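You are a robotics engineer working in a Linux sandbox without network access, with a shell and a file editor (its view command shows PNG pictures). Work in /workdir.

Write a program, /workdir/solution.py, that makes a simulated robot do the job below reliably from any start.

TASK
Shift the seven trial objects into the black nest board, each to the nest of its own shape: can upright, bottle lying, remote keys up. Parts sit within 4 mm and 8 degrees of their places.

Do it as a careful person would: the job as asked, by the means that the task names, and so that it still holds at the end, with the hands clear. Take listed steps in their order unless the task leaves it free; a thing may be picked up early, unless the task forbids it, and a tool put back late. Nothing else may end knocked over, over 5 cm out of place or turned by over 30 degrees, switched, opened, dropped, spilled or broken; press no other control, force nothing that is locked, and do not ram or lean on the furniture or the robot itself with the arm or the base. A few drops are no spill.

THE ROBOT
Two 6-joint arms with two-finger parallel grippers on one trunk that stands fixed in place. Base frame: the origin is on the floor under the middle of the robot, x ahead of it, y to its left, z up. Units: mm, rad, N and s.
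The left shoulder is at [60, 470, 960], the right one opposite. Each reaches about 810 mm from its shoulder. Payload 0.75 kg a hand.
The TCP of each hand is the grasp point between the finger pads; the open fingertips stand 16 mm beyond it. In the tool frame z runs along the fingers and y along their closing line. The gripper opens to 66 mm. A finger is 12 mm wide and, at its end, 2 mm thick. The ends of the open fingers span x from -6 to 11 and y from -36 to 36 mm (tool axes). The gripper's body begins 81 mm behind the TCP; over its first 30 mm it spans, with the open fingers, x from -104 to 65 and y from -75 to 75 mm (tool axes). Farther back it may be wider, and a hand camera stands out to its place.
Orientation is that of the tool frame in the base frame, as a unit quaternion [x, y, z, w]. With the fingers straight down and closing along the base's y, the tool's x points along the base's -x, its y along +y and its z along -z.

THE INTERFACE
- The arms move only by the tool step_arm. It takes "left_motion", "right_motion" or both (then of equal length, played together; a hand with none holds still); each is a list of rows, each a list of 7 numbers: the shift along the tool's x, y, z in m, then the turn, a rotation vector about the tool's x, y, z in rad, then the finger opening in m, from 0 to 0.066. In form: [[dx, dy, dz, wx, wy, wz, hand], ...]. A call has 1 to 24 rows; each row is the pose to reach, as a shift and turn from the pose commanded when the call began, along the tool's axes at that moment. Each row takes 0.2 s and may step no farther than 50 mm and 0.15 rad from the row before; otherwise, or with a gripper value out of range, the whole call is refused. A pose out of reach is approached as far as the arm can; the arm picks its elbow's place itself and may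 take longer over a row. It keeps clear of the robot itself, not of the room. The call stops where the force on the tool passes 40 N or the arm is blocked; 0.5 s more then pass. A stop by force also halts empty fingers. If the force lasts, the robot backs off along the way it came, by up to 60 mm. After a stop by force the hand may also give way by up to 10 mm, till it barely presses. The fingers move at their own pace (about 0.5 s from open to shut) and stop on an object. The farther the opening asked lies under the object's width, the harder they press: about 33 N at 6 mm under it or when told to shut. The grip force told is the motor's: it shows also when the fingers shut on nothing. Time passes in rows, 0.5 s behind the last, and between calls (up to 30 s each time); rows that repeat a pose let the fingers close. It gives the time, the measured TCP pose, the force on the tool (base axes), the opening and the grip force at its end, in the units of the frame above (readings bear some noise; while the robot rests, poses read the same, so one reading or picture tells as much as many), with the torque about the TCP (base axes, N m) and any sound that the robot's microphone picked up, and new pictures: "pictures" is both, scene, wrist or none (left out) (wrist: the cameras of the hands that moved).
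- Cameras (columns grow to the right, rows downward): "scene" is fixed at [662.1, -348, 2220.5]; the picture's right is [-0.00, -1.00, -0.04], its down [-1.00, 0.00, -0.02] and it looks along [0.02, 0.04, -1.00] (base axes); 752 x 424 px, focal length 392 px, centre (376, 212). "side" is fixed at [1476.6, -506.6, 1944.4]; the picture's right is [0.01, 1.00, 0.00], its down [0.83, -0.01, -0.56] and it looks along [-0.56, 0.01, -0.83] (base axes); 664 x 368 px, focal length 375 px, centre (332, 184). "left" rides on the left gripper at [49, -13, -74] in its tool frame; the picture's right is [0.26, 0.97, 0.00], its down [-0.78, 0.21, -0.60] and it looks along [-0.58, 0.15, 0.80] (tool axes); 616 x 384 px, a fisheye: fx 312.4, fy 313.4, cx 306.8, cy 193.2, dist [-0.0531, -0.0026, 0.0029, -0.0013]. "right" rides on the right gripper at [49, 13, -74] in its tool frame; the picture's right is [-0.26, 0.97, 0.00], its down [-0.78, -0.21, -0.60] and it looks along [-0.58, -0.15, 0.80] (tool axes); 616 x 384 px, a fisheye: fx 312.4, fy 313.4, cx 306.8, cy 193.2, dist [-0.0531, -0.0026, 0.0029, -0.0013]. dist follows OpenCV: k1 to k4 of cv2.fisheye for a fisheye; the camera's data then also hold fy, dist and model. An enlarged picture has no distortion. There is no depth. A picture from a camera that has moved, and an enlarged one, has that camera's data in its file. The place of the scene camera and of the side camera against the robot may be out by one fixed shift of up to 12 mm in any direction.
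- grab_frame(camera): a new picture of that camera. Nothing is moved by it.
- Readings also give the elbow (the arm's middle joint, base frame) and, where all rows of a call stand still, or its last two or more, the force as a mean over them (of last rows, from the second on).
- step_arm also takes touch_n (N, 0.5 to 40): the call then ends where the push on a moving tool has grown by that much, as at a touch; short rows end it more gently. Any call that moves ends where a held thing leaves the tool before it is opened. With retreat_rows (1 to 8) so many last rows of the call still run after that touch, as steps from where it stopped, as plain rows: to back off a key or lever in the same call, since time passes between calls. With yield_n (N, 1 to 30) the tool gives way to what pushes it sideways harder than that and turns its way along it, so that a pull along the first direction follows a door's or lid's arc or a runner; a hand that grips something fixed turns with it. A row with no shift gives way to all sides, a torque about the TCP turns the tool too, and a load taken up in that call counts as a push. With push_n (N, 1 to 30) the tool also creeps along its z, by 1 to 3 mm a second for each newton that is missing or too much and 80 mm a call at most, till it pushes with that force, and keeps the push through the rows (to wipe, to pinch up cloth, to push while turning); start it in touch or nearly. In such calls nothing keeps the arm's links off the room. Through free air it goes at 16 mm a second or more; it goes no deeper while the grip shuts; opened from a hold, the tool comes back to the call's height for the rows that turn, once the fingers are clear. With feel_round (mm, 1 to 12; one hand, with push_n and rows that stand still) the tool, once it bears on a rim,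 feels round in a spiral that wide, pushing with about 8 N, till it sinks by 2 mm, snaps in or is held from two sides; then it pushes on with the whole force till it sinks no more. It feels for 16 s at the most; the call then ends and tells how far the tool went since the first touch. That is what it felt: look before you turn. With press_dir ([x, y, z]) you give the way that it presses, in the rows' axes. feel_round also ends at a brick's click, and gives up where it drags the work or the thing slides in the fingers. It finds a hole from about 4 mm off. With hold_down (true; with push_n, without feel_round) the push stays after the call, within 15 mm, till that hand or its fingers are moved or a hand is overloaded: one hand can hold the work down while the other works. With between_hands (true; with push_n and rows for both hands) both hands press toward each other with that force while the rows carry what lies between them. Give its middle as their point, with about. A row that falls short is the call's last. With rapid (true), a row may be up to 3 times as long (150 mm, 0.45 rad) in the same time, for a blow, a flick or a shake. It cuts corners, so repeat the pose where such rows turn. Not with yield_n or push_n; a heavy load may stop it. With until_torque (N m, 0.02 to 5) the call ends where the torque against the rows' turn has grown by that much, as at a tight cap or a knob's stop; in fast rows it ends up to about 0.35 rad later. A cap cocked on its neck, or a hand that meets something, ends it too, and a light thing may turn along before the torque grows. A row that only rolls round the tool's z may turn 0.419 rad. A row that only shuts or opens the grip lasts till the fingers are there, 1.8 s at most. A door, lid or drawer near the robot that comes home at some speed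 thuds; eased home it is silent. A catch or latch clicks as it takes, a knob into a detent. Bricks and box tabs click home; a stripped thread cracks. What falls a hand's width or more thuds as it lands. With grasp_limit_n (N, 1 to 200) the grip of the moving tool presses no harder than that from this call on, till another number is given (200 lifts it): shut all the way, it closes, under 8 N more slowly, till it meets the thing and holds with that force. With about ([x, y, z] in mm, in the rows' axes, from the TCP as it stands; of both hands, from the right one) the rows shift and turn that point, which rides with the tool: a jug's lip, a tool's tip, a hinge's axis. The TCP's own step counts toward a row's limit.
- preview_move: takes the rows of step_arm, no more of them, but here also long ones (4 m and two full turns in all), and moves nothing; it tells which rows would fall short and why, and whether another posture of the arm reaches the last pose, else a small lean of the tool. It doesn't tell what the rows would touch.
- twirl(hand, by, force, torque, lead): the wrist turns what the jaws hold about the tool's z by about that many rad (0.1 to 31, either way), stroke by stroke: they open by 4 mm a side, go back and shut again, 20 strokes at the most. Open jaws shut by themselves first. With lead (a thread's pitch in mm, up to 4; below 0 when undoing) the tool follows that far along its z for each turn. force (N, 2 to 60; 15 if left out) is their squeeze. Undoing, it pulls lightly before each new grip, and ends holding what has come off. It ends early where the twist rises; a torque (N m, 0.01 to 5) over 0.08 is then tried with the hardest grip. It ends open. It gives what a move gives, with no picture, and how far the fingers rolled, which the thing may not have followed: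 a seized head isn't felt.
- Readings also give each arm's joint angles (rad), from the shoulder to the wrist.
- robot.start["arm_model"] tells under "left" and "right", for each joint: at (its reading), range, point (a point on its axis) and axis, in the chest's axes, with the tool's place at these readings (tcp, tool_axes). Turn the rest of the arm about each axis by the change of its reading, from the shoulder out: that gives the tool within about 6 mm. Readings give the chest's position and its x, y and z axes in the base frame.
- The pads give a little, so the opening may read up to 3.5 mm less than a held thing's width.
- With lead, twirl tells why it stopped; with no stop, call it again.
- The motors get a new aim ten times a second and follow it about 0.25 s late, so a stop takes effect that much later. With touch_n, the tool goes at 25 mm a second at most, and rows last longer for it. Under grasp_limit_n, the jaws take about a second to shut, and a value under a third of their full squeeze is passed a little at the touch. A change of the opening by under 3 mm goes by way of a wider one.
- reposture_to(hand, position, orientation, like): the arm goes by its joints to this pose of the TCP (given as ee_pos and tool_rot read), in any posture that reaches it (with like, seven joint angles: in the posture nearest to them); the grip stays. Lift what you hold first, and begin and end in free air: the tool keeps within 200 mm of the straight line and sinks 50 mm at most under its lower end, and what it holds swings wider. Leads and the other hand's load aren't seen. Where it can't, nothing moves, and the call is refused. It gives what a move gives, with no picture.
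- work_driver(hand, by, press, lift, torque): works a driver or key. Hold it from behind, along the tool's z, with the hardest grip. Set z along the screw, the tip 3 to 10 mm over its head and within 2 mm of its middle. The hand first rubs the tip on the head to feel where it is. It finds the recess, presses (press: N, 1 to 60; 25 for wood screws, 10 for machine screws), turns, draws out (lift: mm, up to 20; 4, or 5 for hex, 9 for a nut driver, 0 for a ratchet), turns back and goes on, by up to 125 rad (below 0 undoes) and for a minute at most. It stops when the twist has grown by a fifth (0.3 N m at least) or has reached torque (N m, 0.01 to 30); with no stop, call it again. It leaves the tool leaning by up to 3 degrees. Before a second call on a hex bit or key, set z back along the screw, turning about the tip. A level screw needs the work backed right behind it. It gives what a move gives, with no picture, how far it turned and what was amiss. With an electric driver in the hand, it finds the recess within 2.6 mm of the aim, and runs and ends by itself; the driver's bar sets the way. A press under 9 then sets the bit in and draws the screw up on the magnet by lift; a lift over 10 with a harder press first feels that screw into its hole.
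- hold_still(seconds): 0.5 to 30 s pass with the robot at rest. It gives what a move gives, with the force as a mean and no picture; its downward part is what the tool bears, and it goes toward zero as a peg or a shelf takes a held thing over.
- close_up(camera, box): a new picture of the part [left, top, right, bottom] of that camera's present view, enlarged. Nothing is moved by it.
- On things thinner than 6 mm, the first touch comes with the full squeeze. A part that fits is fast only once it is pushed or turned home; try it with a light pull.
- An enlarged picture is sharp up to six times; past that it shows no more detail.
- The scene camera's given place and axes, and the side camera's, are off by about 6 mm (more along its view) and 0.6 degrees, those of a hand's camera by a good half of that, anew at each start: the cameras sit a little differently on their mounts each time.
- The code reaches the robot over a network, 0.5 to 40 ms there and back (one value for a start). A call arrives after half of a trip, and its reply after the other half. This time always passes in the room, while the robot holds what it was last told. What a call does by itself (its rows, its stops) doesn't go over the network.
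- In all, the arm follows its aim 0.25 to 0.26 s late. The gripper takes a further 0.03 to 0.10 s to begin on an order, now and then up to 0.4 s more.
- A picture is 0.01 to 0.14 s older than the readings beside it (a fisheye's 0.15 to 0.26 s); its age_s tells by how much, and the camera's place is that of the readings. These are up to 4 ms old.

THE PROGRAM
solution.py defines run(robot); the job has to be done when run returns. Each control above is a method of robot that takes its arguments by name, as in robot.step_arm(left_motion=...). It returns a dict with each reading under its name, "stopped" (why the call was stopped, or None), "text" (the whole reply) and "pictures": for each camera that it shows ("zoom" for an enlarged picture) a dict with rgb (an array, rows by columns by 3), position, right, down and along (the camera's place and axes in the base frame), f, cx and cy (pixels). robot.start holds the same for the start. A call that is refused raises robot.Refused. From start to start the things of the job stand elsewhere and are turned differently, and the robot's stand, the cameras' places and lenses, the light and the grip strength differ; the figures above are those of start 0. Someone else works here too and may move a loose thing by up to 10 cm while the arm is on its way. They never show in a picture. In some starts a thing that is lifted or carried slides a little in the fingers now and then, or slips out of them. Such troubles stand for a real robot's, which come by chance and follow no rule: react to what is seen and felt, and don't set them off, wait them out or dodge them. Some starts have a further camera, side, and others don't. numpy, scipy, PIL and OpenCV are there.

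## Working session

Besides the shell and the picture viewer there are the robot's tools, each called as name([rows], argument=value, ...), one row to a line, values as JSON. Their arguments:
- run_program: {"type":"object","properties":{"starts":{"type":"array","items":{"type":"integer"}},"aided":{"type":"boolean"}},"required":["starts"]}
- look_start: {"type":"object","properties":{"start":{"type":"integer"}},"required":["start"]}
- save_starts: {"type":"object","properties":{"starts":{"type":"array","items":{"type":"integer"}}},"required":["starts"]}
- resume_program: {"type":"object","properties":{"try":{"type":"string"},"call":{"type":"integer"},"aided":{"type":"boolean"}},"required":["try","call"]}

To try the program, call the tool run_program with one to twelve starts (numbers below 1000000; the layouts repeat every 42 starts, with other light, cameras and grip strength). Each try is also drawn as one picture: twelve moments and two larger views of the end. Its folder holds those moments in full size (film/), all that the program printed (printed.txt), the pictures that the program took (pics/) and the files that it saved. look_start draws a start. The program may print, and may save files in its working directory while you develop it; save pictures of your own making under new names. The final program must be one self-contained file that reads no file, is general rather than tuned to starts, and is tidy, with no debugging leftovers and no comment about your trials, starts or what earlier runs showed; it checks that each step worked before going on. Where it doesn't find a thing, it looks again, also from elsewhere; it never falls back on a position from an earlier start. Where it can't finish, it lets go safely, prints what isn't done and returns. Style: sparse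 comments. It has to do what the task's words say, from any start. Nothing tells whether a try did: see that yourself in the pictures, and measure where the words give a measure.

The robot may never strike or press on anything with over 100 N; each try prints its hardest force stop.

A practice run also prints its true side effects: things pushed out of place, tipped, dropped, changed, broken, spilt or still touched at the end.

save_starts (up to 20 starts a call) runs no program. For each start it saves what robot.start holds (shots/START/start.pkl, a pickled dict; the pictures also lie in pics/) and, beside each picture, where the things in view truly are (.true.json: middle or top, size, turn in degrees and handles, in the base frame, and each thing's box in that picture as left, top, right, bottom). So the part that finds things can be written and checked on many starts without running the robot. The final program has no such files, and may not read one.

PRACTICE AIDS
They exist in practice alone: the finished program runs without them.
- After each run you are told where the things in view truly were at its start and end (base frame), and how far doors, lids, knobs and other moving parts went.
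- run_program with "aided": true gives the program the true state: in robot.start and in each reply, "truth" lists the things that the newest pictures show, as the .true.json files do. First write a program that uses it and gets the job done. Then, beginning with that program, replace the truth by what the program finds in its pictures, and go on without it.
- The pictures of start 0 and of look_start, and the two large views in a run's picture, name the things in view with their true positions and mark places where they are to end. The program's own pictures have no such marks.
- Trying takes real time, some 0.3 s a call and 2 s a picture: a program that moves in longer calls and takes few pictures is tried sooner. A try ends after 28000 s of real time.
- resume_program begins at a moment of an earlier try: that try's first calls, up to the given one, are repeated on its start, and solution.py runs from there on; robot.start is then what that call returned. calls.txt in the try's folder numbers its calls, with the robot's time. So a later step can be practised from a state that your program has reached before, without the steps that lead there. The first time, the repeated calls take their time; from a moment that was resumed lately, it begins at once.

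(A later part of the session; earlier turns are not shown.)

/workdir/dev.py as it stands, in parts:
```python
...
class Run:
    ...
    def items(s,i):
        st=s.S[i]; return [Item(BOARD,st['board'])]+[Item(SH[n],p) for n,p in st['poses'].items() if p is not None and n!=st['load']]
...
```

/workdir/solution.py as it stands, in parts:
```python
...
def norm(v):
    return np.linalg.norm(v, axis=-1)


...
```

run_program(starts=[235,236,237,238,240,241,5003,70011,123457,400123,777777,999001])

```text
start 235: the program ran to its end; ended at 342 s after 239 calls; force stops 0; side effects: none; picture: runs/036_start235/film.png
truly, at the start (base frame, mm): mini can middle [413.0, -76.0, 794.0], turned 118.0 degrees; mini bottle middle [353.0, 89.0, 768.0], turned 179.0 degrees; mini remote middle [509.0, 96.0, 759.0], turned -173.0 degrees; wooden cube middle [489.0, -90.0, 767.0], turned -102.0 degrees; three-sided prism middle [375.0, 2.0, 768.0], turned -52.0 degrees; six-sided prism middle [447.0, 25.0, 771.0], turned -21.0 degrees; oval block middle [539.0, -7.0, 765.0], turned -58.0 degrees; wooden peg middle [543.0, -170.0, 793.0], turned -90.0 degrees; peg board middle [545.0, -230.0, 764.0], turned -88.0 degrees; wooden peg middle [610.0, -228.0, 785.0], turned -90.0 degrees; turntable run button middle [638.0, -105.0, 790.0], slid to -0.0 (shut 0.0, open 2.0); wooden peg middle [617.0, -288.0, 785.0], turned -90.0 degrees
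truly, at the end (base frame, mm): mini can middle [340.0, -386.0, 800.0], turned 89.0 degrees; mini bottle middle [431.0, -195.0, 774.0], turned 95.0 degrees; mini remote middle [431.0, -345.0, 765.0], turned -90.0 degrees; wooden cube middle [338.0, -322.0, 773.0], turned 90.0 degrees; three-sided prism middle [328.0, -261.0, 774.0], turned 30.0 degrees; six-sided prism middle [339.0, -209.0, 777.0], turned 29.0 degrees; oval block middle [338.0, -153.0, 771.0], turned 88.0 degrees; tennis ball middle [525.0, -481.0, 787.0], turned -55.0 degrees; small grey tray middle [525.0, -481.0, 761.0], turned -55.0 degrees
truly, parts that move: turntable run button slides from 0 (shut) to 2 (open) mm: -0 at the start, -0 to -0 on the way, -0 at the end; turntable platter turns from 0 (shut) to 360 (open) degrees: 0 at the start, 0 to 0 on the way, 0 at the end
All seven objects are in their nests.

start 236: the program ran to its end; ended at 450 s after 308 calls; force stops 0; side effects: none; picture: runs/036_start236/film.png
truly, at the start (base frame, mm): mini can middle [243.0, 101.0, 794.0], turned -163.0 degrees; mini bottle middle [291.0, 200.0, 768.0], turned 167.0 degrees; mini remote middle [440.0, 177.0, 759.0], turned 163.0 degrees; wooden cube middle [336.0, 106.0, 767.0], turned -149.0 degrees; three-sided prism middle [259.0, 22.0, 768.0], turned -113.0 degrees; six-sided prism middle [348.0, 39.0, 771.0], turned -82.0 degrees; oval block middle [438.0, 34.0, 765.0], turned -14.0 degrees; wooden peg middle [493.0, -70.0, 793.0], turned -90.0 degrees; peg board middle [495.0, -130.0, 764.0], turned -88.0 degrees; wooden peg middle [560.0, -128.0, 785.0], turned -90.0 degrees; tennis ball middle [499.0, -294.0, 787.0], turned -79.0 degrees; wooden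 peg middle [567.0, -188.0, 785.0], turned -90.0 degrees; turntable run button middle [588.0, -5.0, 790.0], slid to -0.0 (shut 0.0, open 2.0); small grey tray middle [499.0, -294.0, 761.0], turned -79.0 degrees; turntable platter middle [730.0, 75.0, 796.0], turned to 0.0 degrees (shut 0.0, open 360.0); letter block middle [655.0, -145.0, 767.0], turned -78.0 degrees
truly, at the end (base frame, mm): mini can middle [288.0, -285.0, 800.0], turned -77.0 degrees; mini bottle middle [383.0, -95.0, 774.0], turned 95.0 degrees; mini remote middle [381.0, -245.0, 765.0], turned -90.0 degrees; wooden cube middle [289.0, -223.0, 773.0], turned 90.0 degrees; three-sided prism middle [279.0, -172.0, 774.0], turned 151.0 degrees; six-sided prism middle [288.0, -111.0, 777.0], turned -91.0 degrees; oval block middle [287.0, -52.0, 771.0], turned -91.0 degrees; tennis ball middle [499.0, -294.0, 787.0], turned -79.0 degrees; small grey tray middle [499.0, -294.0, 761.0], turned -79.0 degrees
truly, parts that move: turntable run button slides from 0 (shut) to 2 (open) mm: -0 at the start, -0 to -0 on the way, -0 at the end; turntable platter turns from 0 (shut) to 360 (open) degrees: 0 at the start, 0 to 0 on the way, 0 at the end
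Setback: stopped in row 3 (left hand): the held thing left the tool; the commanded pose is now the measured one
Setback: stopped in row 14 (right hand): the held thing left the tool; the commanded pose is now the measured one
All seven objects are in their nests.

start 237: the program ran to its end; ended at 319 s after 231 calls; force stops 0; side effects: none; picture: runs/036_start237/film.png
truly, at the start (base frame, mm): mini can middle [385.0, -88.0, 794.0], turned -177.0 degrees; mini bottle middle [369.0, 61.0, 768.0], turned 179.0 degrees; mini remote middle [514.0, 30.0, 759.0], turned 179.0 degrees; wooden cube middle [481.0, -86.0, 767.0], turned 159.0 degrees; three-sided prism middle [339.0, -13.0, 768.0], turned -61.0 degrees; six-sided prism middle [300.0, -83.0, 771.0], turned 67.0 degrees; oval block middle [556.0, -66.0, 765.0], turned 152.0 degrees; wooden peg middle [543.0, -170.0, 793.0], turned -90.0 degrees; peg board middle [545.0, -230.0, 764.0], turned -88.0 degrees; wooden peg middle [610.0, -228.0, 785.0], turned -90.0 degrees; wooden peg middle [617.0, -288.0, 785.0], turned -90.0 degrees
truly, at the end (base frame, mm): mini can middle [339.0, -386.0, 800.0], turned 138.0 degrees; mini bottle middle [433.0, -195.0, 774.0], turned 96.0 degrees; mini remote middle [433.0, -344.0, 765.0], turned -90.0 degrees; wooden cube middle [337.0, -322.0, 773.0], turned 0.0 degrees; three-sided prism middle [337.0, -265.0, 774.0], turned -90.0 degrees; six-sided prism middle [338.0, -209.0, 777.0], turned 89.0 degrees; oval block middle [338.0, -151.0, 771.0], turned 89.0 degrees; tennis ball middle [552.0, -406.0, 787.0], turned -99.0 degrees; small grey tray middle [552.0, -406.0, 761.0], turned -99.0 degrees
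truly, parts that move: turntable run button slides from 0 (shut) to 2 (open) mm: -0 at the start, -0 to -0 on the way, -0 at the end; turntable platter turns from 0 (shut) to 360 (open) degrees: 0 at the start, 0 to 0 on the way, 0 at the end
All seven objects are in their nests.

start 238: the program ran to its end; ended at 420 s after 292 calls; force stops 0; side effects: none; picture: runs/036_start238/film.png
truly, at the start (base frame, mm): mini can middle [384.0, 16.0, 794.0], turned -118.0 degrees; mini bottle middle [403.0, 152.0, 768.0], turned 169.0 degrees; mini remote middle [551.0, 120.0, 759.0], turned 87.0 degrees; wooden cube middle [517.0, -12.0, 767.0], turned 68.0 degrees; three-sided prism middle [456.0, 43.0, 768.0], turned -84.0 degrees; six-sided prism middle [454.0, -39.0, 771.0], turned 177.0 degrees; oval block middle [495.0, 152.0, 765.0], turned -11.0 degrees; wooden peg middle [593.0, -120.0, 793.0], turned -90.0 degrees; peg board middle [595.0, -180.0, 764.0], turned -88.0 degrees; wooden peg middle [660.0, -178.0, 785.0], turned -90.0 degrees; wooden peg middle [667.0, -238.0, 785.0], turned -90.0 degrees; tennis ball middle [620.0, -393.0, 787.0], turned -69.0 degrees; turntable run button middle [688.0, -55.0, 790.0], slid to -0.0 (shut 0.0, open 2.0); small grey tray middle [620.0, -393.0, 761.0], turned -69.0 degrees; letter block middle [755.0, -195.0, 767.0], turned -78.0 degrees
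truly, at the end (base frame, mm): mini can middle [390.0, -335.0, 800.0], turned -144.0 degrees; mini bottle middle [483.0, -144.0, 774.0], turned 96.0 degrees; mini remote middle [482.0, -295.0, 765.0], turned -90.0 degrees; wooden cube middle [388.0, -272.0, 773.0], turned -90.0 degrees; three-sided prism middle [378.0, -223.0, 774.0], turned 150.0 degrees; six-sided prism middle [387.0, -160.0, 777.0], turned -152.0 degrees; oval block middle [388.0, -102.0, 771.0], turned -90.0 degrees
truly, parts that move: turntable run button slides from 0 (shut) to 2 (open) mm: -0 at the start, -0 to -0 on the way, -0 at the end; turntable platter turns from 0 (shut) to 360 (open) degrees: 0 at the start, 0 to 0 on the way, 0 at the end
All seven objects are in their nests.

start 240: the program ran to its end; ended at 279 s after 204 calls; force stops 0; side effects: none; picture: runs/036_start240/film.png
truly, at the start (base frame, mm): mini can middle [329.0, -56.0, 794.0], turned 124.0 degrees; mini bottle middle [409.0, 36.0, 768.0], turned -164.0 degrees; mini remote middle [558.0, 11.0, 759.0], turned 56.0 degrees; wooden cube middle [483.0, -99.0, 767.0], turned 66.0 degrees; three-sided prism middle [406.0, -75.0, 768.0], turned -58.0 degrees; six-sided prism middle [415.0, -144.0, 771.0], turned -165.0 degrees; oval block middle [564.0, -116.0, 765.0], turned 86.0 degrees; wooden peg middle [593.0, -220.0, 793.0], turned -90.0 degrees; peg board middle [595.0, -280.0, 764.0], turned -88.0 degrees; wooden peg middle [660.0, -278.0, 785.0], turned -90.0 degrees; wooden peg middle [667.0, -338.0, 785.0], turned -90.0 degrees
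truly, at the end (base frame, mm): mini can middle [387.0, -437.0, 800.0], turned 90.0 degrees; mini bottle middle [483.0, -244.0, 774.0], turned 96.0 degrees; mini remote middle [482.0, -396.0, 765.0], turned -91.0 degrees; wooden cube middle [388.0, -372.0, 773.0], turned 0.0 degrees; three-sided prism middle [387.0, -316.0, 774.0], turned -91.0 degrees; six-sided prism middle [388.0, -260.0, 777.0], turned -149.0 degrees; oval block middle [387.0, -202.0, 771.0], turned -90.0 degrees; tennis ball middle [587.0, -509.0, 787.0], turned -86.0 degrees; small grey tray middle [587.0, -509.0, 761.0], turned -86.0 degrees
truly, parts that move: turntable run button slides from 0 (shut) to 2 (open) mm: -0 at the start, -0 to -0 on the way, -0 at the end; turntable platter turns from 0 (shut) to 360 (open) degrees: 0 at the start, 0 to 0 on the way, 0 at the end
Setback: stopped in row 3 (right hand): the held thing left the tool; the commanded pose is now the measured one
All seven objects are in their nests.

start 241: the program ran to its end; ended at 366 s after 251 calls; force stops 0; side effects: none; picture: runs/036_start241/film.png
truly, at the start (base frame, mm): mini can middle [261.0, 90.0, 794.0], turned -178.0 degrees; mini bottle middle [275.0, 196.0, 768.0], turned -175.0 degrees; mini remote middle [441.0, 110.0, 759.0], turned 177.0 degrees; wooden cube middle [360.0, 50.0, 767.0], turned -64.0 degrees; three-sided prism middle [332.0, 121.0, 768.0], turned 99.0 degrees; six-sided prism middle [250.0, 4.0, 771.0], turned -22.0 degrees; oval block middle [494.0, 20.0, 765.0], turned 14.0 degrees; wooden peg middle [493.0, -70.0, 793.0], turned -90.0 degrees; peg board middle [495.0, -130.0, 764.0], turned -88.0 degrees; wooden peg middle [560.0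, -128.0, 785.0], turned -90.0 degrees; wooden peg middle [567.0, -188.0, 785.0], turned -90.0 degrees; tennis ball middle [497.0, -303.0, 787.0], turned -74.0 degrees; turntable run button middle [588.0, -5.0, 790.0], slid to -0.0 (shut 0.0, open 2.0); small grey tray middle [497.0, -303.0, 761.0], turned -74.0 degrees; letter block middle [655.0, -145.0, 767.0], turned -78.0 degrees; turntable platter middle [730.0, 75.0, 796.0], turned to 0.0 degrees (shut 0.0, open 360.0)
truly, at the end (base frame, mm): mini can middle [287.0, -285.0, 800.0], turned -51.0 degrees; mini bottle middle [383.0, -95.0, 774.0], turned 95.0 degrees; mini remote middle [382.0, -244.0, 765.0], turned -89.0 degrees; wooden cube middle [288.0, -222.0, 773.0], turned -180.0 degrees; three-sided prism middle [287.0, -168.0, 774.0], turned -90.0 degrees; six-sided prism middle [287.0, -111.0, 777.0], turned -91.0 degrees; oval block middle [287.0, -52.0, 771.0], turned 90.0 degrees; tennis ball middle [497.0, -303.0, 787.0], turned -74.0 degrees; small grey tray middle [497.0, -303.0, 761.0], turned -74.0 degrees
truly, parts that move: turntable run button slides from 0 (shut) to 2 (open) mm: -0 at the start, -0 to -0 on the way, -0 at the end; turntable platter turns from 0 (shut) to 360 (open) degrees: 0 at the start, 0 to 0 on the way, 0 at the end
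All seven objects are in their nests.

start 5003: the program ran to its end; ended at 400 s after 274 calls; force stops 0; side effects: none; picture: runs/036_start5003/film.png
truly, at the start (base frame, mm): mini can middle [359.0, 68.0, 794.0], turned -59.0 degrees; mini bottle middle [403.0, 142.0, 768.0], turned -179.0 degrees; mini remote middle [557.0, 76.0, 759.0], turned 115.0 degrees; wooden cube middle [529.0, -24.0, 767.0], turned -39.0 degrees; three-sided prism middle [460.0, 50.0, 768.0], turned -51.0 degrees; six-sided prism middle [393.0, -41.0, 771.0], turned 119.0 degrees; oval block middle [600.0, -33.0, 765.0], turned 29.0 degrees; wooden peg middle [593.0, -120.0, 793.0], turned -90.0 degrees; peg board middle [595.0, -180.0, 764.0], turned -88.0 degrees; wooden peg middle [660.0, -178.0, 785.0], turned -90.0 degrees; wooden peg middle [667.0, -238.0, 785.0], turned -90.0 degrees; tennis ball middle [642.0, -371.0, 787.0], turned -116.0 degrees; turntable run button middle [688.0, -55.0, 790.0], slid to -0.0 (shut 0.0, open 2.0); small grey tray middle [642.0, -371.0, 761.0], turned -116.0 degrees; letter block middle [755.0, -195.0, 767.0], turned -78.0 degrees
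truly, at the end (base frame, mm): mini can middle [390.0, -335.0, 800.0], turned -72.0 degrees; mini bottle middle [482.0, -145.0, 774.0], turned 96.0 degrees; mini remote middle [481.0, -295.0, 765.0], turned -90.0 degrees; wooden cube middle [387.0, -272.0, 773.0], turned 178.0 degrees; three-sided prism middle [379.0, -221.0, 774.0], turned 151.0 degrees; six-sided prism middle [388.0, -160.0, 777.0], turned 150.0 degrees; oval block middle [389.0, -101.0, 771.0], turned -90.0 degrees
truly, parts that move: turntable run button slides from 0 (shut) to 2 (open) mm: -0 at the start, -0 to -0 on the way, -0 at the end; turntable platter turns from 0 (shut) to 360 (open) degrees: 0 at the start, 0 to 0 on the way, 0 at the end
All seven objects are in their nests.

start 70011: the program ran to its end; ended at 391 s after 272 calls; force stops 0; side effects: none; picture: runs/036_start70011/film.png
truly, at the start (base frame, mm): mini can middle [359.0, -25.0, 794.0], turned 166.0 degrees; mini bottle middle [347.0, 137.0, 768.0], turned 166.0 degrees; mini remote middle [513.0, 59.0, 759.0], turned -52.0 degrees; wooden cube middle [415.0, 66.0, 767.0], turned -39.0 degrees; three-sided prism middle [504.0, -40.0, 768.0], turned 30.0 degrees; six-sided prism middle [322.0, 50.0, 771.0], turned -170.0 degrees; oval block middle [547.0, 159.0, 765.0], turned 116.0 degrees; wooden peg middle [543.0, -120.0, 793.0], turned -90.0 degrees; peg board middle [545.0, -180.0, 764.0], turned -88.0 degrees; wooden peg middle [610.0, -178.0, 785.0], turned -90.0 degrees; tennis ball middle [572.0, -357.0, 787.0], turned -96.0 degrees; wooden peg middle [617.0, -238.0, 785.0], turned -90.0 degrees; small grey tray middle [572.0, -357.0, 761.0], turned -96.0 degrees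; turntable run button middle [638.0, -55.0, 790.0], slid to -0.0 (shut 0.0, open 2.0); letter block middle [705.0, -195.0, 767.0], turned -78.0 degrees
truly, at the end (base frame, mm): mini can middle [339.0, -335.0, 800.0], turned 140.0 degrees; mini bottle middle [432.0, -145.0, 774.0], turned 95.0 degrees; mini remote middle [433.0, -294.0, 765.0], turned -90.0 degrees; wooden cube middle [337.0, -272.0, 773.0], turned -179.0 degrees; three-sided prism middle [331.0, -221.0, 774.0], turned 150.0 degrees; six-sided prism middle [337.0, -161.0, 777.0], turned -150.0 degrees; oval block middle [338.0, -101.0, 771.0], turned 90.0 degrees; tennis ball middle [572.0, -357.0, 787.0], turned -96.0 degrees
truly, parts that move: turntable run button slides from 0 (shut) to 2 (open) mm: -0 at the start, -0 to -0 on the way, -0 at the end; turntable platter turns from 0 (shut) to 360 (open) degrees: 0 at the start, 0 to 0 on the way, 0 at the end
All seven objects are in their nests.

start 123457: the program ran to its end; ended at 365 s after 248 calls; force stops 0; side effects: none; picture: runs/036_start123457/film.png
truly, at the start (base frame, mm): mini can middle [367.0, 20.0, 794.0], turned 27.0 degrees; mini bottle middle [356.0, 105.0, 768.0], turned 170.0 degrees; mini remote middle [506.0, 57.0, 759.0], turned -12.0 degrees; wooden cube middle [450.0, -50.0, 767.0], turned 179.0 degrees; three-sided prism middle [282.0, -39.0, 768.0], turned -28.0 degrees; six-sided prism middle [364.0, -87.0, 771.0], turned 117.0 degrees; oval block middle [516.0, -52.0, 765.0], turned -157.0 degrees; wooden peg middle [543.0, -170.0, 793.0], turned -90.0 degrees; peg board middle [545.0, -230.0, 764.0], turned -88.0 degrees; wooden peg middle [610.0, -228.0, 785.0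], turned -90.0 degrees; wooden peg middle [617.0, -288.0, 785.0], turned -90.0 degrees; turntable run button middle [638.0, -105.0, 790.0], slid to -0.0 (shut 0.0, open 2.0); tennis ball middle [590.0, -422.0, 787.0], turned -125.0 degrees; small grey tray middle [590.0, -422.0, 761.0], turned -125.0 degrees; letter block middle [705.0, -245.0, 767.0], turned -78.0 degrees
truly, at the end (base frame, mm): mini can middle [339.0, -386.0, 800.0], turned -21.0 degrees; mini bottle middle [432.0, -195.0, 774.0], turned 95.0 degrees; mini remote middle [432.0, -345.0, 765.0], turned -91.0 degrees; wooden cube middle [338.0, -322.0, 773.0], turned -90.0 degrees; three-sided prism middle [338.0, -265.0, 774.0], turned -90.0 degrees; six-sided prism middle [339.0, -209.0, 777.0], turned 149.0 degrees; oval block middle [338.0, -153.0, 771.0], turned 90.0 degrees; tennis ball middle [590.0, -422.0, 787.0], turned -125.0 degrees; small grey tray middle [590.0, -422.0, 761.0], turned -125.0 degrees
truly, parts that move: turntable run button slides from 0 (shut) to 2 (open) mm: -0 at the start, -0 to -0 on the way, -0 at the end; turntable platter turns from 0 (shut) to 360 (open) degrees: 0 at the start, 0 to 0 on the way, 0 at the end
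All seven objects are in their nests.

start 400123: the program ran to its end; ended at 378 s after 270 calls; force stops 0; side effects: none; picture: runs/036_start400123/film.png
truly, at the start (base frame, mm): mini can middle [261.0, 90.0, 794.0], turned -178.0 degrees; mini bottle middle [275.0, 196.0, 768.0], turned -175.0 degrees; mini remote middle [441.0, 110.0, 759.0], turned 177.0 degrees; wooden cube middle [360.0, 50.0, 767.0], turned -64.0 degrees; three-sided prism middle [332.0, 121.0, 768.0], turned 99.0 degrees; six-sided prism middle [250.0, 4.0, 771.0], turned -22.0 degrees; oval block middle [494.0, 20.0, 765.0], turned 14.0 degrees; wooden peg middle [493.0, -70.0, 793.0], turned -90.0 degrees; peg board middle [495.0, -130.0, 764.0], turned -88.0 degrees; tennis ball middle [497.0, -303.0, 787.0], turned -74.0 degrees; wooden peg middle [560.0, -128.0, 785.0], turned -90.0 degrees; wooden peg middle [567.0, -188.0, 785.0], turned -90.0 degrees; small grey tray middle [497.0, -303.0, 761.0], turned -74.0 degrees; turntable run button middle [588.0, -5.0, 790.0], slid to -0.0 (shut 0.0, open 2.0); letter block middle [655.0, -145.0, 767.0], turned -78.0 degrees; letter block middle [690.0, -200.0, 767.0], turned -55.0 degrees
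truly, at the end (base frame, mm): mini can middle [288.0, -285.0, 800.0], turned 128.0 degrees; mini bottle middle [382.0, -94.0, 774.0], turned 96.0 degrees; mini remote middle [381.0, -245.0, 765.0], turned -90.0 degrees; wooden cube middle [288.0, -222.0, 773.0], turned 179.0 degrees; three-sided prism middle [288.0, -167.0, 774.0], turned -90.0 degrees; six-sided prism middle [287.0, -111.0, 777.0], turned -151.0 degrees; oval block middle [288.0, -52.0, 771.0], turned 89.0 degrees; tennis ball middle [497.0, -303.0, 787.0], turned -74.0 degrees; small grey tray middle [497.0, -303.0, 761.0], turned -74.0 degrees
truly, parts that move: turntable run button slides from 0 (shut) to 2 (open) mm: -0 at the start, -0 to -0 on the way, -0 at the end; turntable platter turns from 0 (shut) to 360 (open) degrees: 0 at the start, 0 to 0 on the way, 0 at the end
All seven objects are in their nests.

start 777777: the program ran to its end; ended at 311 s after 222 calls; force stops 0; side effects: none; picture: runs/036_start777777/film.png
truly, at the start (base frame, mm): mini can middle [405.0, 13.0, 794.0], turned -90.0 degrees; mini bottle middle [299.0, 197.0, 768.0], turned -164.0 degrees; mini remote middle [459.0, 189.0, 759.0], turned -64.0 degrees; wooden cube middle [283.0, 13.0, 767.0], turned 90.0 degrees; three-sided prism middle [338.0, 99.0, 768.0], turned -107.0 degrees; six-sided prism middle [256.0, 101.0, 771.0], turned -117.0 degrees; oval block middle [484.0, 17.0, 765.0], turned 87.0 degrees; wooden peg middle [493.0, -70.0, 793.0], turned -90.0 degrees; peg board middle [495.0, -130.0, 764.0], turned -88.0 degrees; wooden peg middle [560.0, -128.0, 785.0], turned -90.0 degrees; wooden peg middle [567.0, -188.0, 785.0], turned -90.0 degrees;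 turntable run button middle [588.0, -5.0, 790.0], slid to -0.0 (shut 0.0, open 2.0); tennis ball middle [525.0, -321.0, 787.0], turned -110.0 degrees; small grey tray middle [525.0, -321.0, 761.0], turned -110.0 degrees; letter block middle [655.0, -145.0, 767.0], turned -78.0 degrees
truly, at the end (base frame, mm): mini can middle [289.0, -285.0, 800.0], turned -99.0 degrees; mini bottle middle [382.0, -94.0, 774.0], turned 97.0 degrees; mini remote middle [381.0, -246.0, 765.0], turned -90.0 degrees; wooden cube middle [289.0, -221.0, 773.0], turned -90.0 degrees; three-sided prism middle [288.0, -166.0, 774.0], turned -89.0 degrees; six-sided prism middle [288.0, -111.0, 777.0], turned -30.0 degrees; oval block middle [288.0, -51.0, 771.0], turned 90.0 degrees; tennis ball middle [525.0, -321.0, 787.0], turned -110.0 degrees; small grey tray middle [525.0, -321.0, 761.0], turned -110.0 degrees
truly, parts that move: turntable run button slides from 0 (shut) to 2 (open) mm: -0 at the start, -0 to -0 on the way, -0 at the end; turntable platter turns from 0 (shut) to 360 (open) degrees: 0 at the start, 0 to 0 on the way, 0 at the end
All seven objects are in their nests.

start 999001: the program ran to its end; ended at 369 s after 252 calls; force stops 0; side effects: none; picture: runs/036_start999001/film.png
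truly, at the start (base frame, mm): mini can middle [261.0, 90.0, 794.0], turned -178.0 degrees; mini bottle middle [275.0, 196.0, 768.0], turned -175.0 degrees; mini remote middle [441.0, 110.0, 759.0], turned 177.0 degrees; wooden cube middle [360.0, 50.0, 767.0], turned -64.0 degrees; three-sided prism middle [332.0, 121.0, 768.0], turned 99.0 degrees; six-sided prism middle [250.0, 4.0, 771.0], turned -22.0 degrees; oval block middle [494.0, 20.0, 765.0], turned 14.0 degrees; wooden peg middle [493.0, -70.0, 793.0], turned -90.0 degrees; peg board middle [495.0, -130.0, 764.0], turned -88.0 degrees; wooden peg middle [560.0, -128.0, 785.0], turned -90.0 degrees; wooden peg middle [567.0, -188.0, 785.0], turned -90.0 degrees; tennis ball middle [497.0, -303.0, 787.0], turned -74.0 degrees; turntable run button middle [588.0, -5.0, 790.0], slid to -0.0 (shut 0.0, open 2.0); small grey tray middle [497.0, -303.0, 761.0], turned -74.0 degrees; letter block middle [655.0, -145.0, 767.0], turned -78.0 degrees; letter block middle [690.0, -200.0, 767.0], turned -55.0 degrees
truly, at the end (base frame, mm): mini can middle [289.0, -285.0, 800.0], turned 151.0 degrees; mini bottle middle [383.0, -94.0, 774.0], turned 96.0 degrees; mini remote middle [382.0, -245.0, 765.0], turned -90.0 degrees; wooden cube middle [288.0, -222.0, 773.0], turned 180.0 degrees; three-sided prism middle [289.0, -166.0, 774.0], turned -90.0 degrees; six-sided prism middle [288.0, -110.0, 777.0], turned -150.0 degrees; oval block middle [288.0, -53.0, 771.0], turned 90.0 degrees; tennis ball middle [497.0, -303.0, 787.0], turned -74.0 degrees; small grey tray middle [497.0, -303.0, 761.0], turned -74.0 degrees
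truly, parts that move: turntable run button slides from 0 (shut) to 2 (open) mm: -0 at the start, -0 to -0 on the way, -0 at the end; turntable platter turns from 0 (shut) to 360 (open) degrees: 0 at the start, 0 to 0 on the way, 0 at the end
All seven objects are in their nests.
```

```bash
cd /workdir; cmp solution.py runs/036_start235/solution.py && echo "solution.py is the file that ran"; python3 - <<'E'
import numpy as np
# start: peg board xy, then (x, y, z, yaw) of can, bottle, remote, cube, tri, hex, oval as reported at the end
D={235:((545,-230),(340,-386,800,89),(431,-195,774,95),(431,-345,765,-90),(338,-322,773,90),(328,-261,774,30),(339,-209,777,29),(338,-153,771,88)),
236:((495,-130),(288,-285,800,-77),(383,-95,774,95),(381,-245,765,-90),(289,-223,773,90),(279,-172,774,151),(288,-111,777,-91),(287,-52,771,-91)),
237:((545,-230),(339,-386,800,138),(433,-195,774,96),(433,-344,765,-90),(337,-322,773,0),(337,-265,774,-90),(338,-209,777,89),(338,-151,771,89)),
238:((595,-180),(390,-335,800,0),(483,-144,774,96),(482,-295,765,-90),(388,-272,773,-90),(378,-223,774,150),(387,-160,777,-152),(388,-102,771,-90)),
240:((595,-280),(387,-437,800,90),(483,-244,774,96),(482,-396,765,-91),(388,-372,773,0),(387,-316,774,-91),(388,-260,777,-149),(387,-202,771,-90)),
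241:((495,-130),(287,-285,800,0),(383,-95,774,95),(382,-244,765,-89),(288,-222,773,-180),(287,-168,774,-90),(287,-111,777,-91),(287,-52,771,90)),
5003:((595,-180),(390,-335,800,0),(482,-145,774,96),(481,-295,765,-90),(387,-272,773,178),(379,-221,774,151),(388,-160,777,150),(389,-101,771,-90)),
70011:((545,-180),(339,-335,800,0),(432,-145,774,95),(433,-294,765,-90),(337,-272,773,-179),(331,-221,774,150),(337,-161,777,-150),(338,-101,771,90)),
123457:((545,-230),(339,-386,800,0),(432,-195,774,95),(432,-345,765,-91),(338,-322,773,-90),(338,-265,774,-90),(339,-209,777,149),(338,-153,771,90)),
400123:((495,-130),(288,-285,800,0),(382,-94,774,96),(381,-245,765,-90),(288,-222,773,179),(288,-167,774,-90),(287,-111,777,-151),(288,-52,771,89)),
777777:((495,-130),(289,-285,800,0),(382,-94,774,97),(381,-246,765,-90),(289,-221,773,-90),(288,-166,774,-89),(288,-111,777,-30),(288,-51,771,90)),
999001:((495,-130),(289,-285,800,0),(383,-94,774,96),(382,-245,765,-90),(288,-222,773,180),(289,-166,774,-90),(288,-110,777,-150),(288,-53,771,90))}
N=[(-44,-116,800,None),(50,75,774,None),(50,-75,765,360),(-44,-52,773,90),(-49.9,4,774,120),(-44,60,777,60),(-44,118,771,180)]
for s,(peg,*T) in D.items():
    mm,deg=[],[]
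    for k,(t,n) in enumerate(zip(T,N)):
        p=np.array(t[:3],float)
        if k==4: a=np.radians(t[3]+90); p[:2]-=5.9*np.array([np.cos(a),np.sin(a)])
        mm.append(np.linalg.norm(p-[peg[0]-163+n[0],peg[1]-40+n[1],n[2]]))
        if n[3]: deg.append(abs((t[3]+90+n[3]/2)%n[3]-n[3]/2))
    print(s,'worst %.1f mm, %d deg; bottle yaw %d'%(max(mm),max(deg),T[1][3]))
E
ls runs/036_start236/pics | tail -4
```

```text
solution.py is the file that ran
235 worst 2.0 mm, 2 deg; bottle yaw 95
236 worst 1.4 mm, 1 deg; bottle yaw 95
237 worst 1.4 mm, 1 deg; bottle yaw 96
238 worst 2.2 mm, 2 deg; bottle yaw 96
240 worst 1.4 mm, 1 deg; bottle yaw 96
241 worst 2.2 mm, 1 deg; bottle yaw 95
5003 worst 2.2 mm, 2 deg; bottle yaw 96
70011 worst 1.9 mm, 1 deg; bottle yaw 95
123457 worst 1.4 mm, 1 deg; bottle yaw 95
400123 worst 1.4 mm, 1 deg; bottle yaw 96
777777 worst 1.4 mm, 1 deg; bottle yaw 97
999001 worst 1.4 mm, 0 deg; bottle yaw 96
347_zoom.json
347_zoom.png
349_zoom.json
349_zoom.png
```

View /workdir/runs/036_start236/film.png

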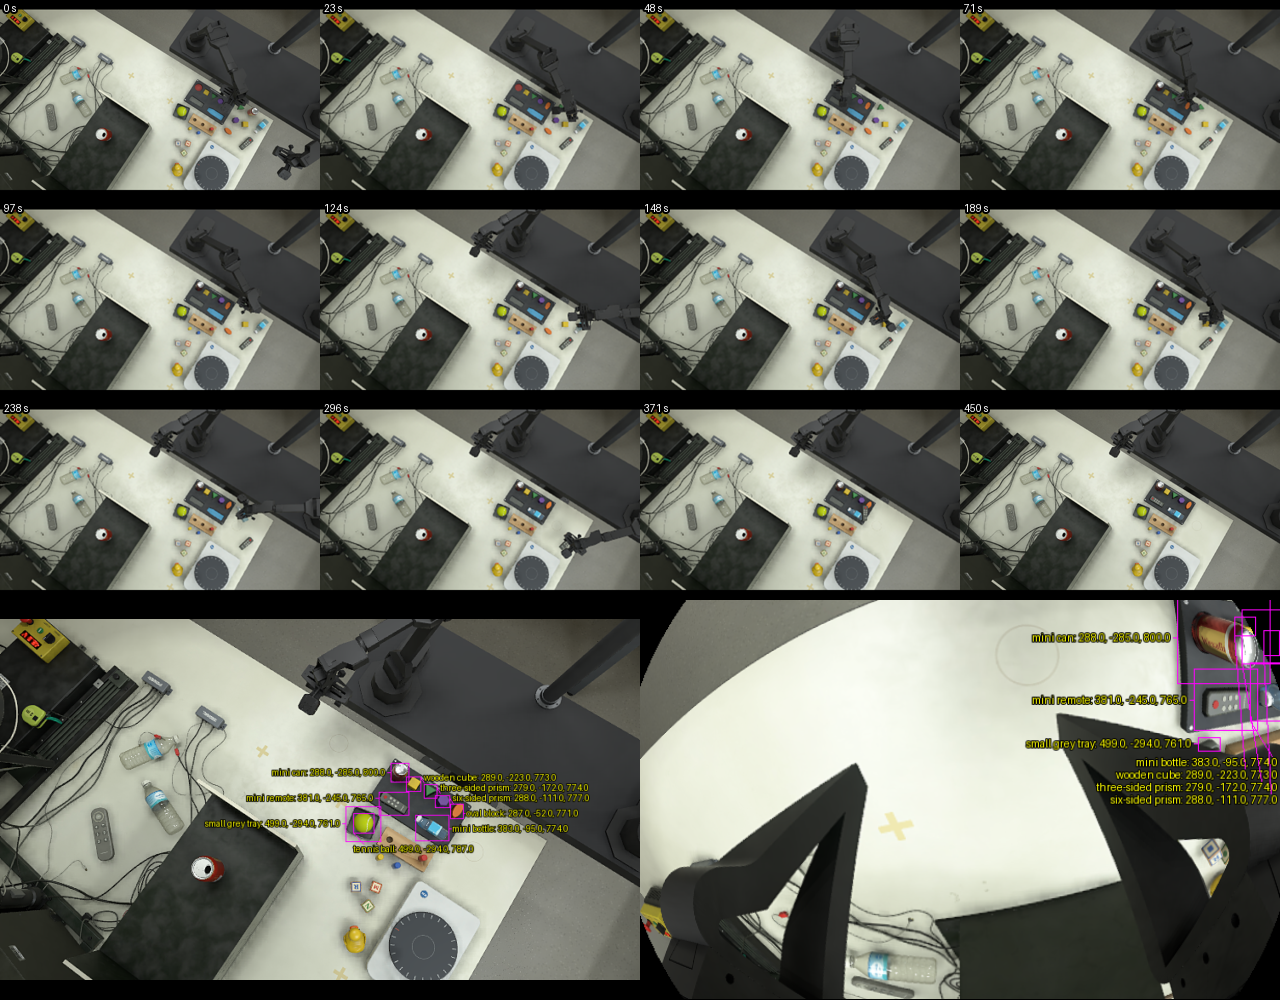

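```bash
cd /workdir && md5sum solution.py clean.py runs/036_*/solution.py && python3 -m py_compile solution.py && wc -l solution.py && grep -nE "open\(|pickle|truth|imwrite|np\.save|np\.load" solution.py; ls -d runs/* | tail -14; for d in runs/036_*; do echo "== $d"; tail -n 4 $d/printed.txt; done
```

```text
d0eb0a1884ba11761817c0f4319ebedd  solution.py
d0eb0a1884ba11761817c0f4319ebedd  clean.py
d0eb0a1884ba11761817c0f4319ebedd  runs/036_start123457/solution.py
d0eb0a1884ba11761817c0f4319ebedd  runs/036_start235/solution.py
d0eb0a1884ba11761817c0f4319ebedd  runs/036_start236/solution.py
d0eb0a1884ba11761817c0f4319ebedd  runs/036_start237/solution.py
d0eb0a1884ba11761817c0f4319ebedd  runs/036_start238/solution.py
d0eb0a1884ba11761817c0f4319ebedd  runs/036_start240/solution.py
d0eb0a1884ba11761817c0f4319ebedd  runs/036_start241/solution.py
d0eb0a1884ba11761817c0f4319ebedd  runs/036_start400123/solution.py
d0eb0a1884ba11761817c0f4319ebedd  runs/036_start5003/solution.py
d0eb0a1884ba11761817c0f4319ebedd  runs/036_start70011/solution.py
d0eb0a1884ba11761817c0f4319ebedd  runs/036_start777777/solution.py
d0eb0a1884ba11761817c0f4319ebedd  runs/036_start999001/solution.py
1731 solution.py
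runs/035_start233
runs/035_start234
runs/036_start123457
runs/036_start235
runs/036_start236
runs/036_start237
runs/036_start238
runs/036_start240
runs/036_start241
runs/036_start400123
runs/036_start5003
runs/036_start70011
runs/036_start777777
runs/036_start999001
== runs/036_start123457
All seven objects are in their nests.
== runs/036_start235
All seven objects are in their nests.
== runs/036_start236
Setback: stopped in row 3 (left hand): the held thing left the tool; the commanded pose is now the measured one
Setback: stopped in row 14 (right hand): the held thing left the tool; the commanded pose is now the measured one
All seven objects are in their nests.
== runs/036_start237
All seven objects are in their nests.
== runs/036_start238
All seven objects are in their nests.
== runs/036_start240
Setback: stopped in row 3 (right hand): the held thing left the tool; the commanded pose is now the measured one
All seven objects are in their nests.
== runs/036_start241
All seven objects are in their nests.
== runs/036_start400123
All seven objects are in their nests.
== runs/036_start5003
All seven objects are in their nests.
== runs/036_start70011
All seven objects are in their nests.
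== runs/036_start777777
All seven objects are in their nests.
== runs/036_start999001
All seven objects are in their nests.
```

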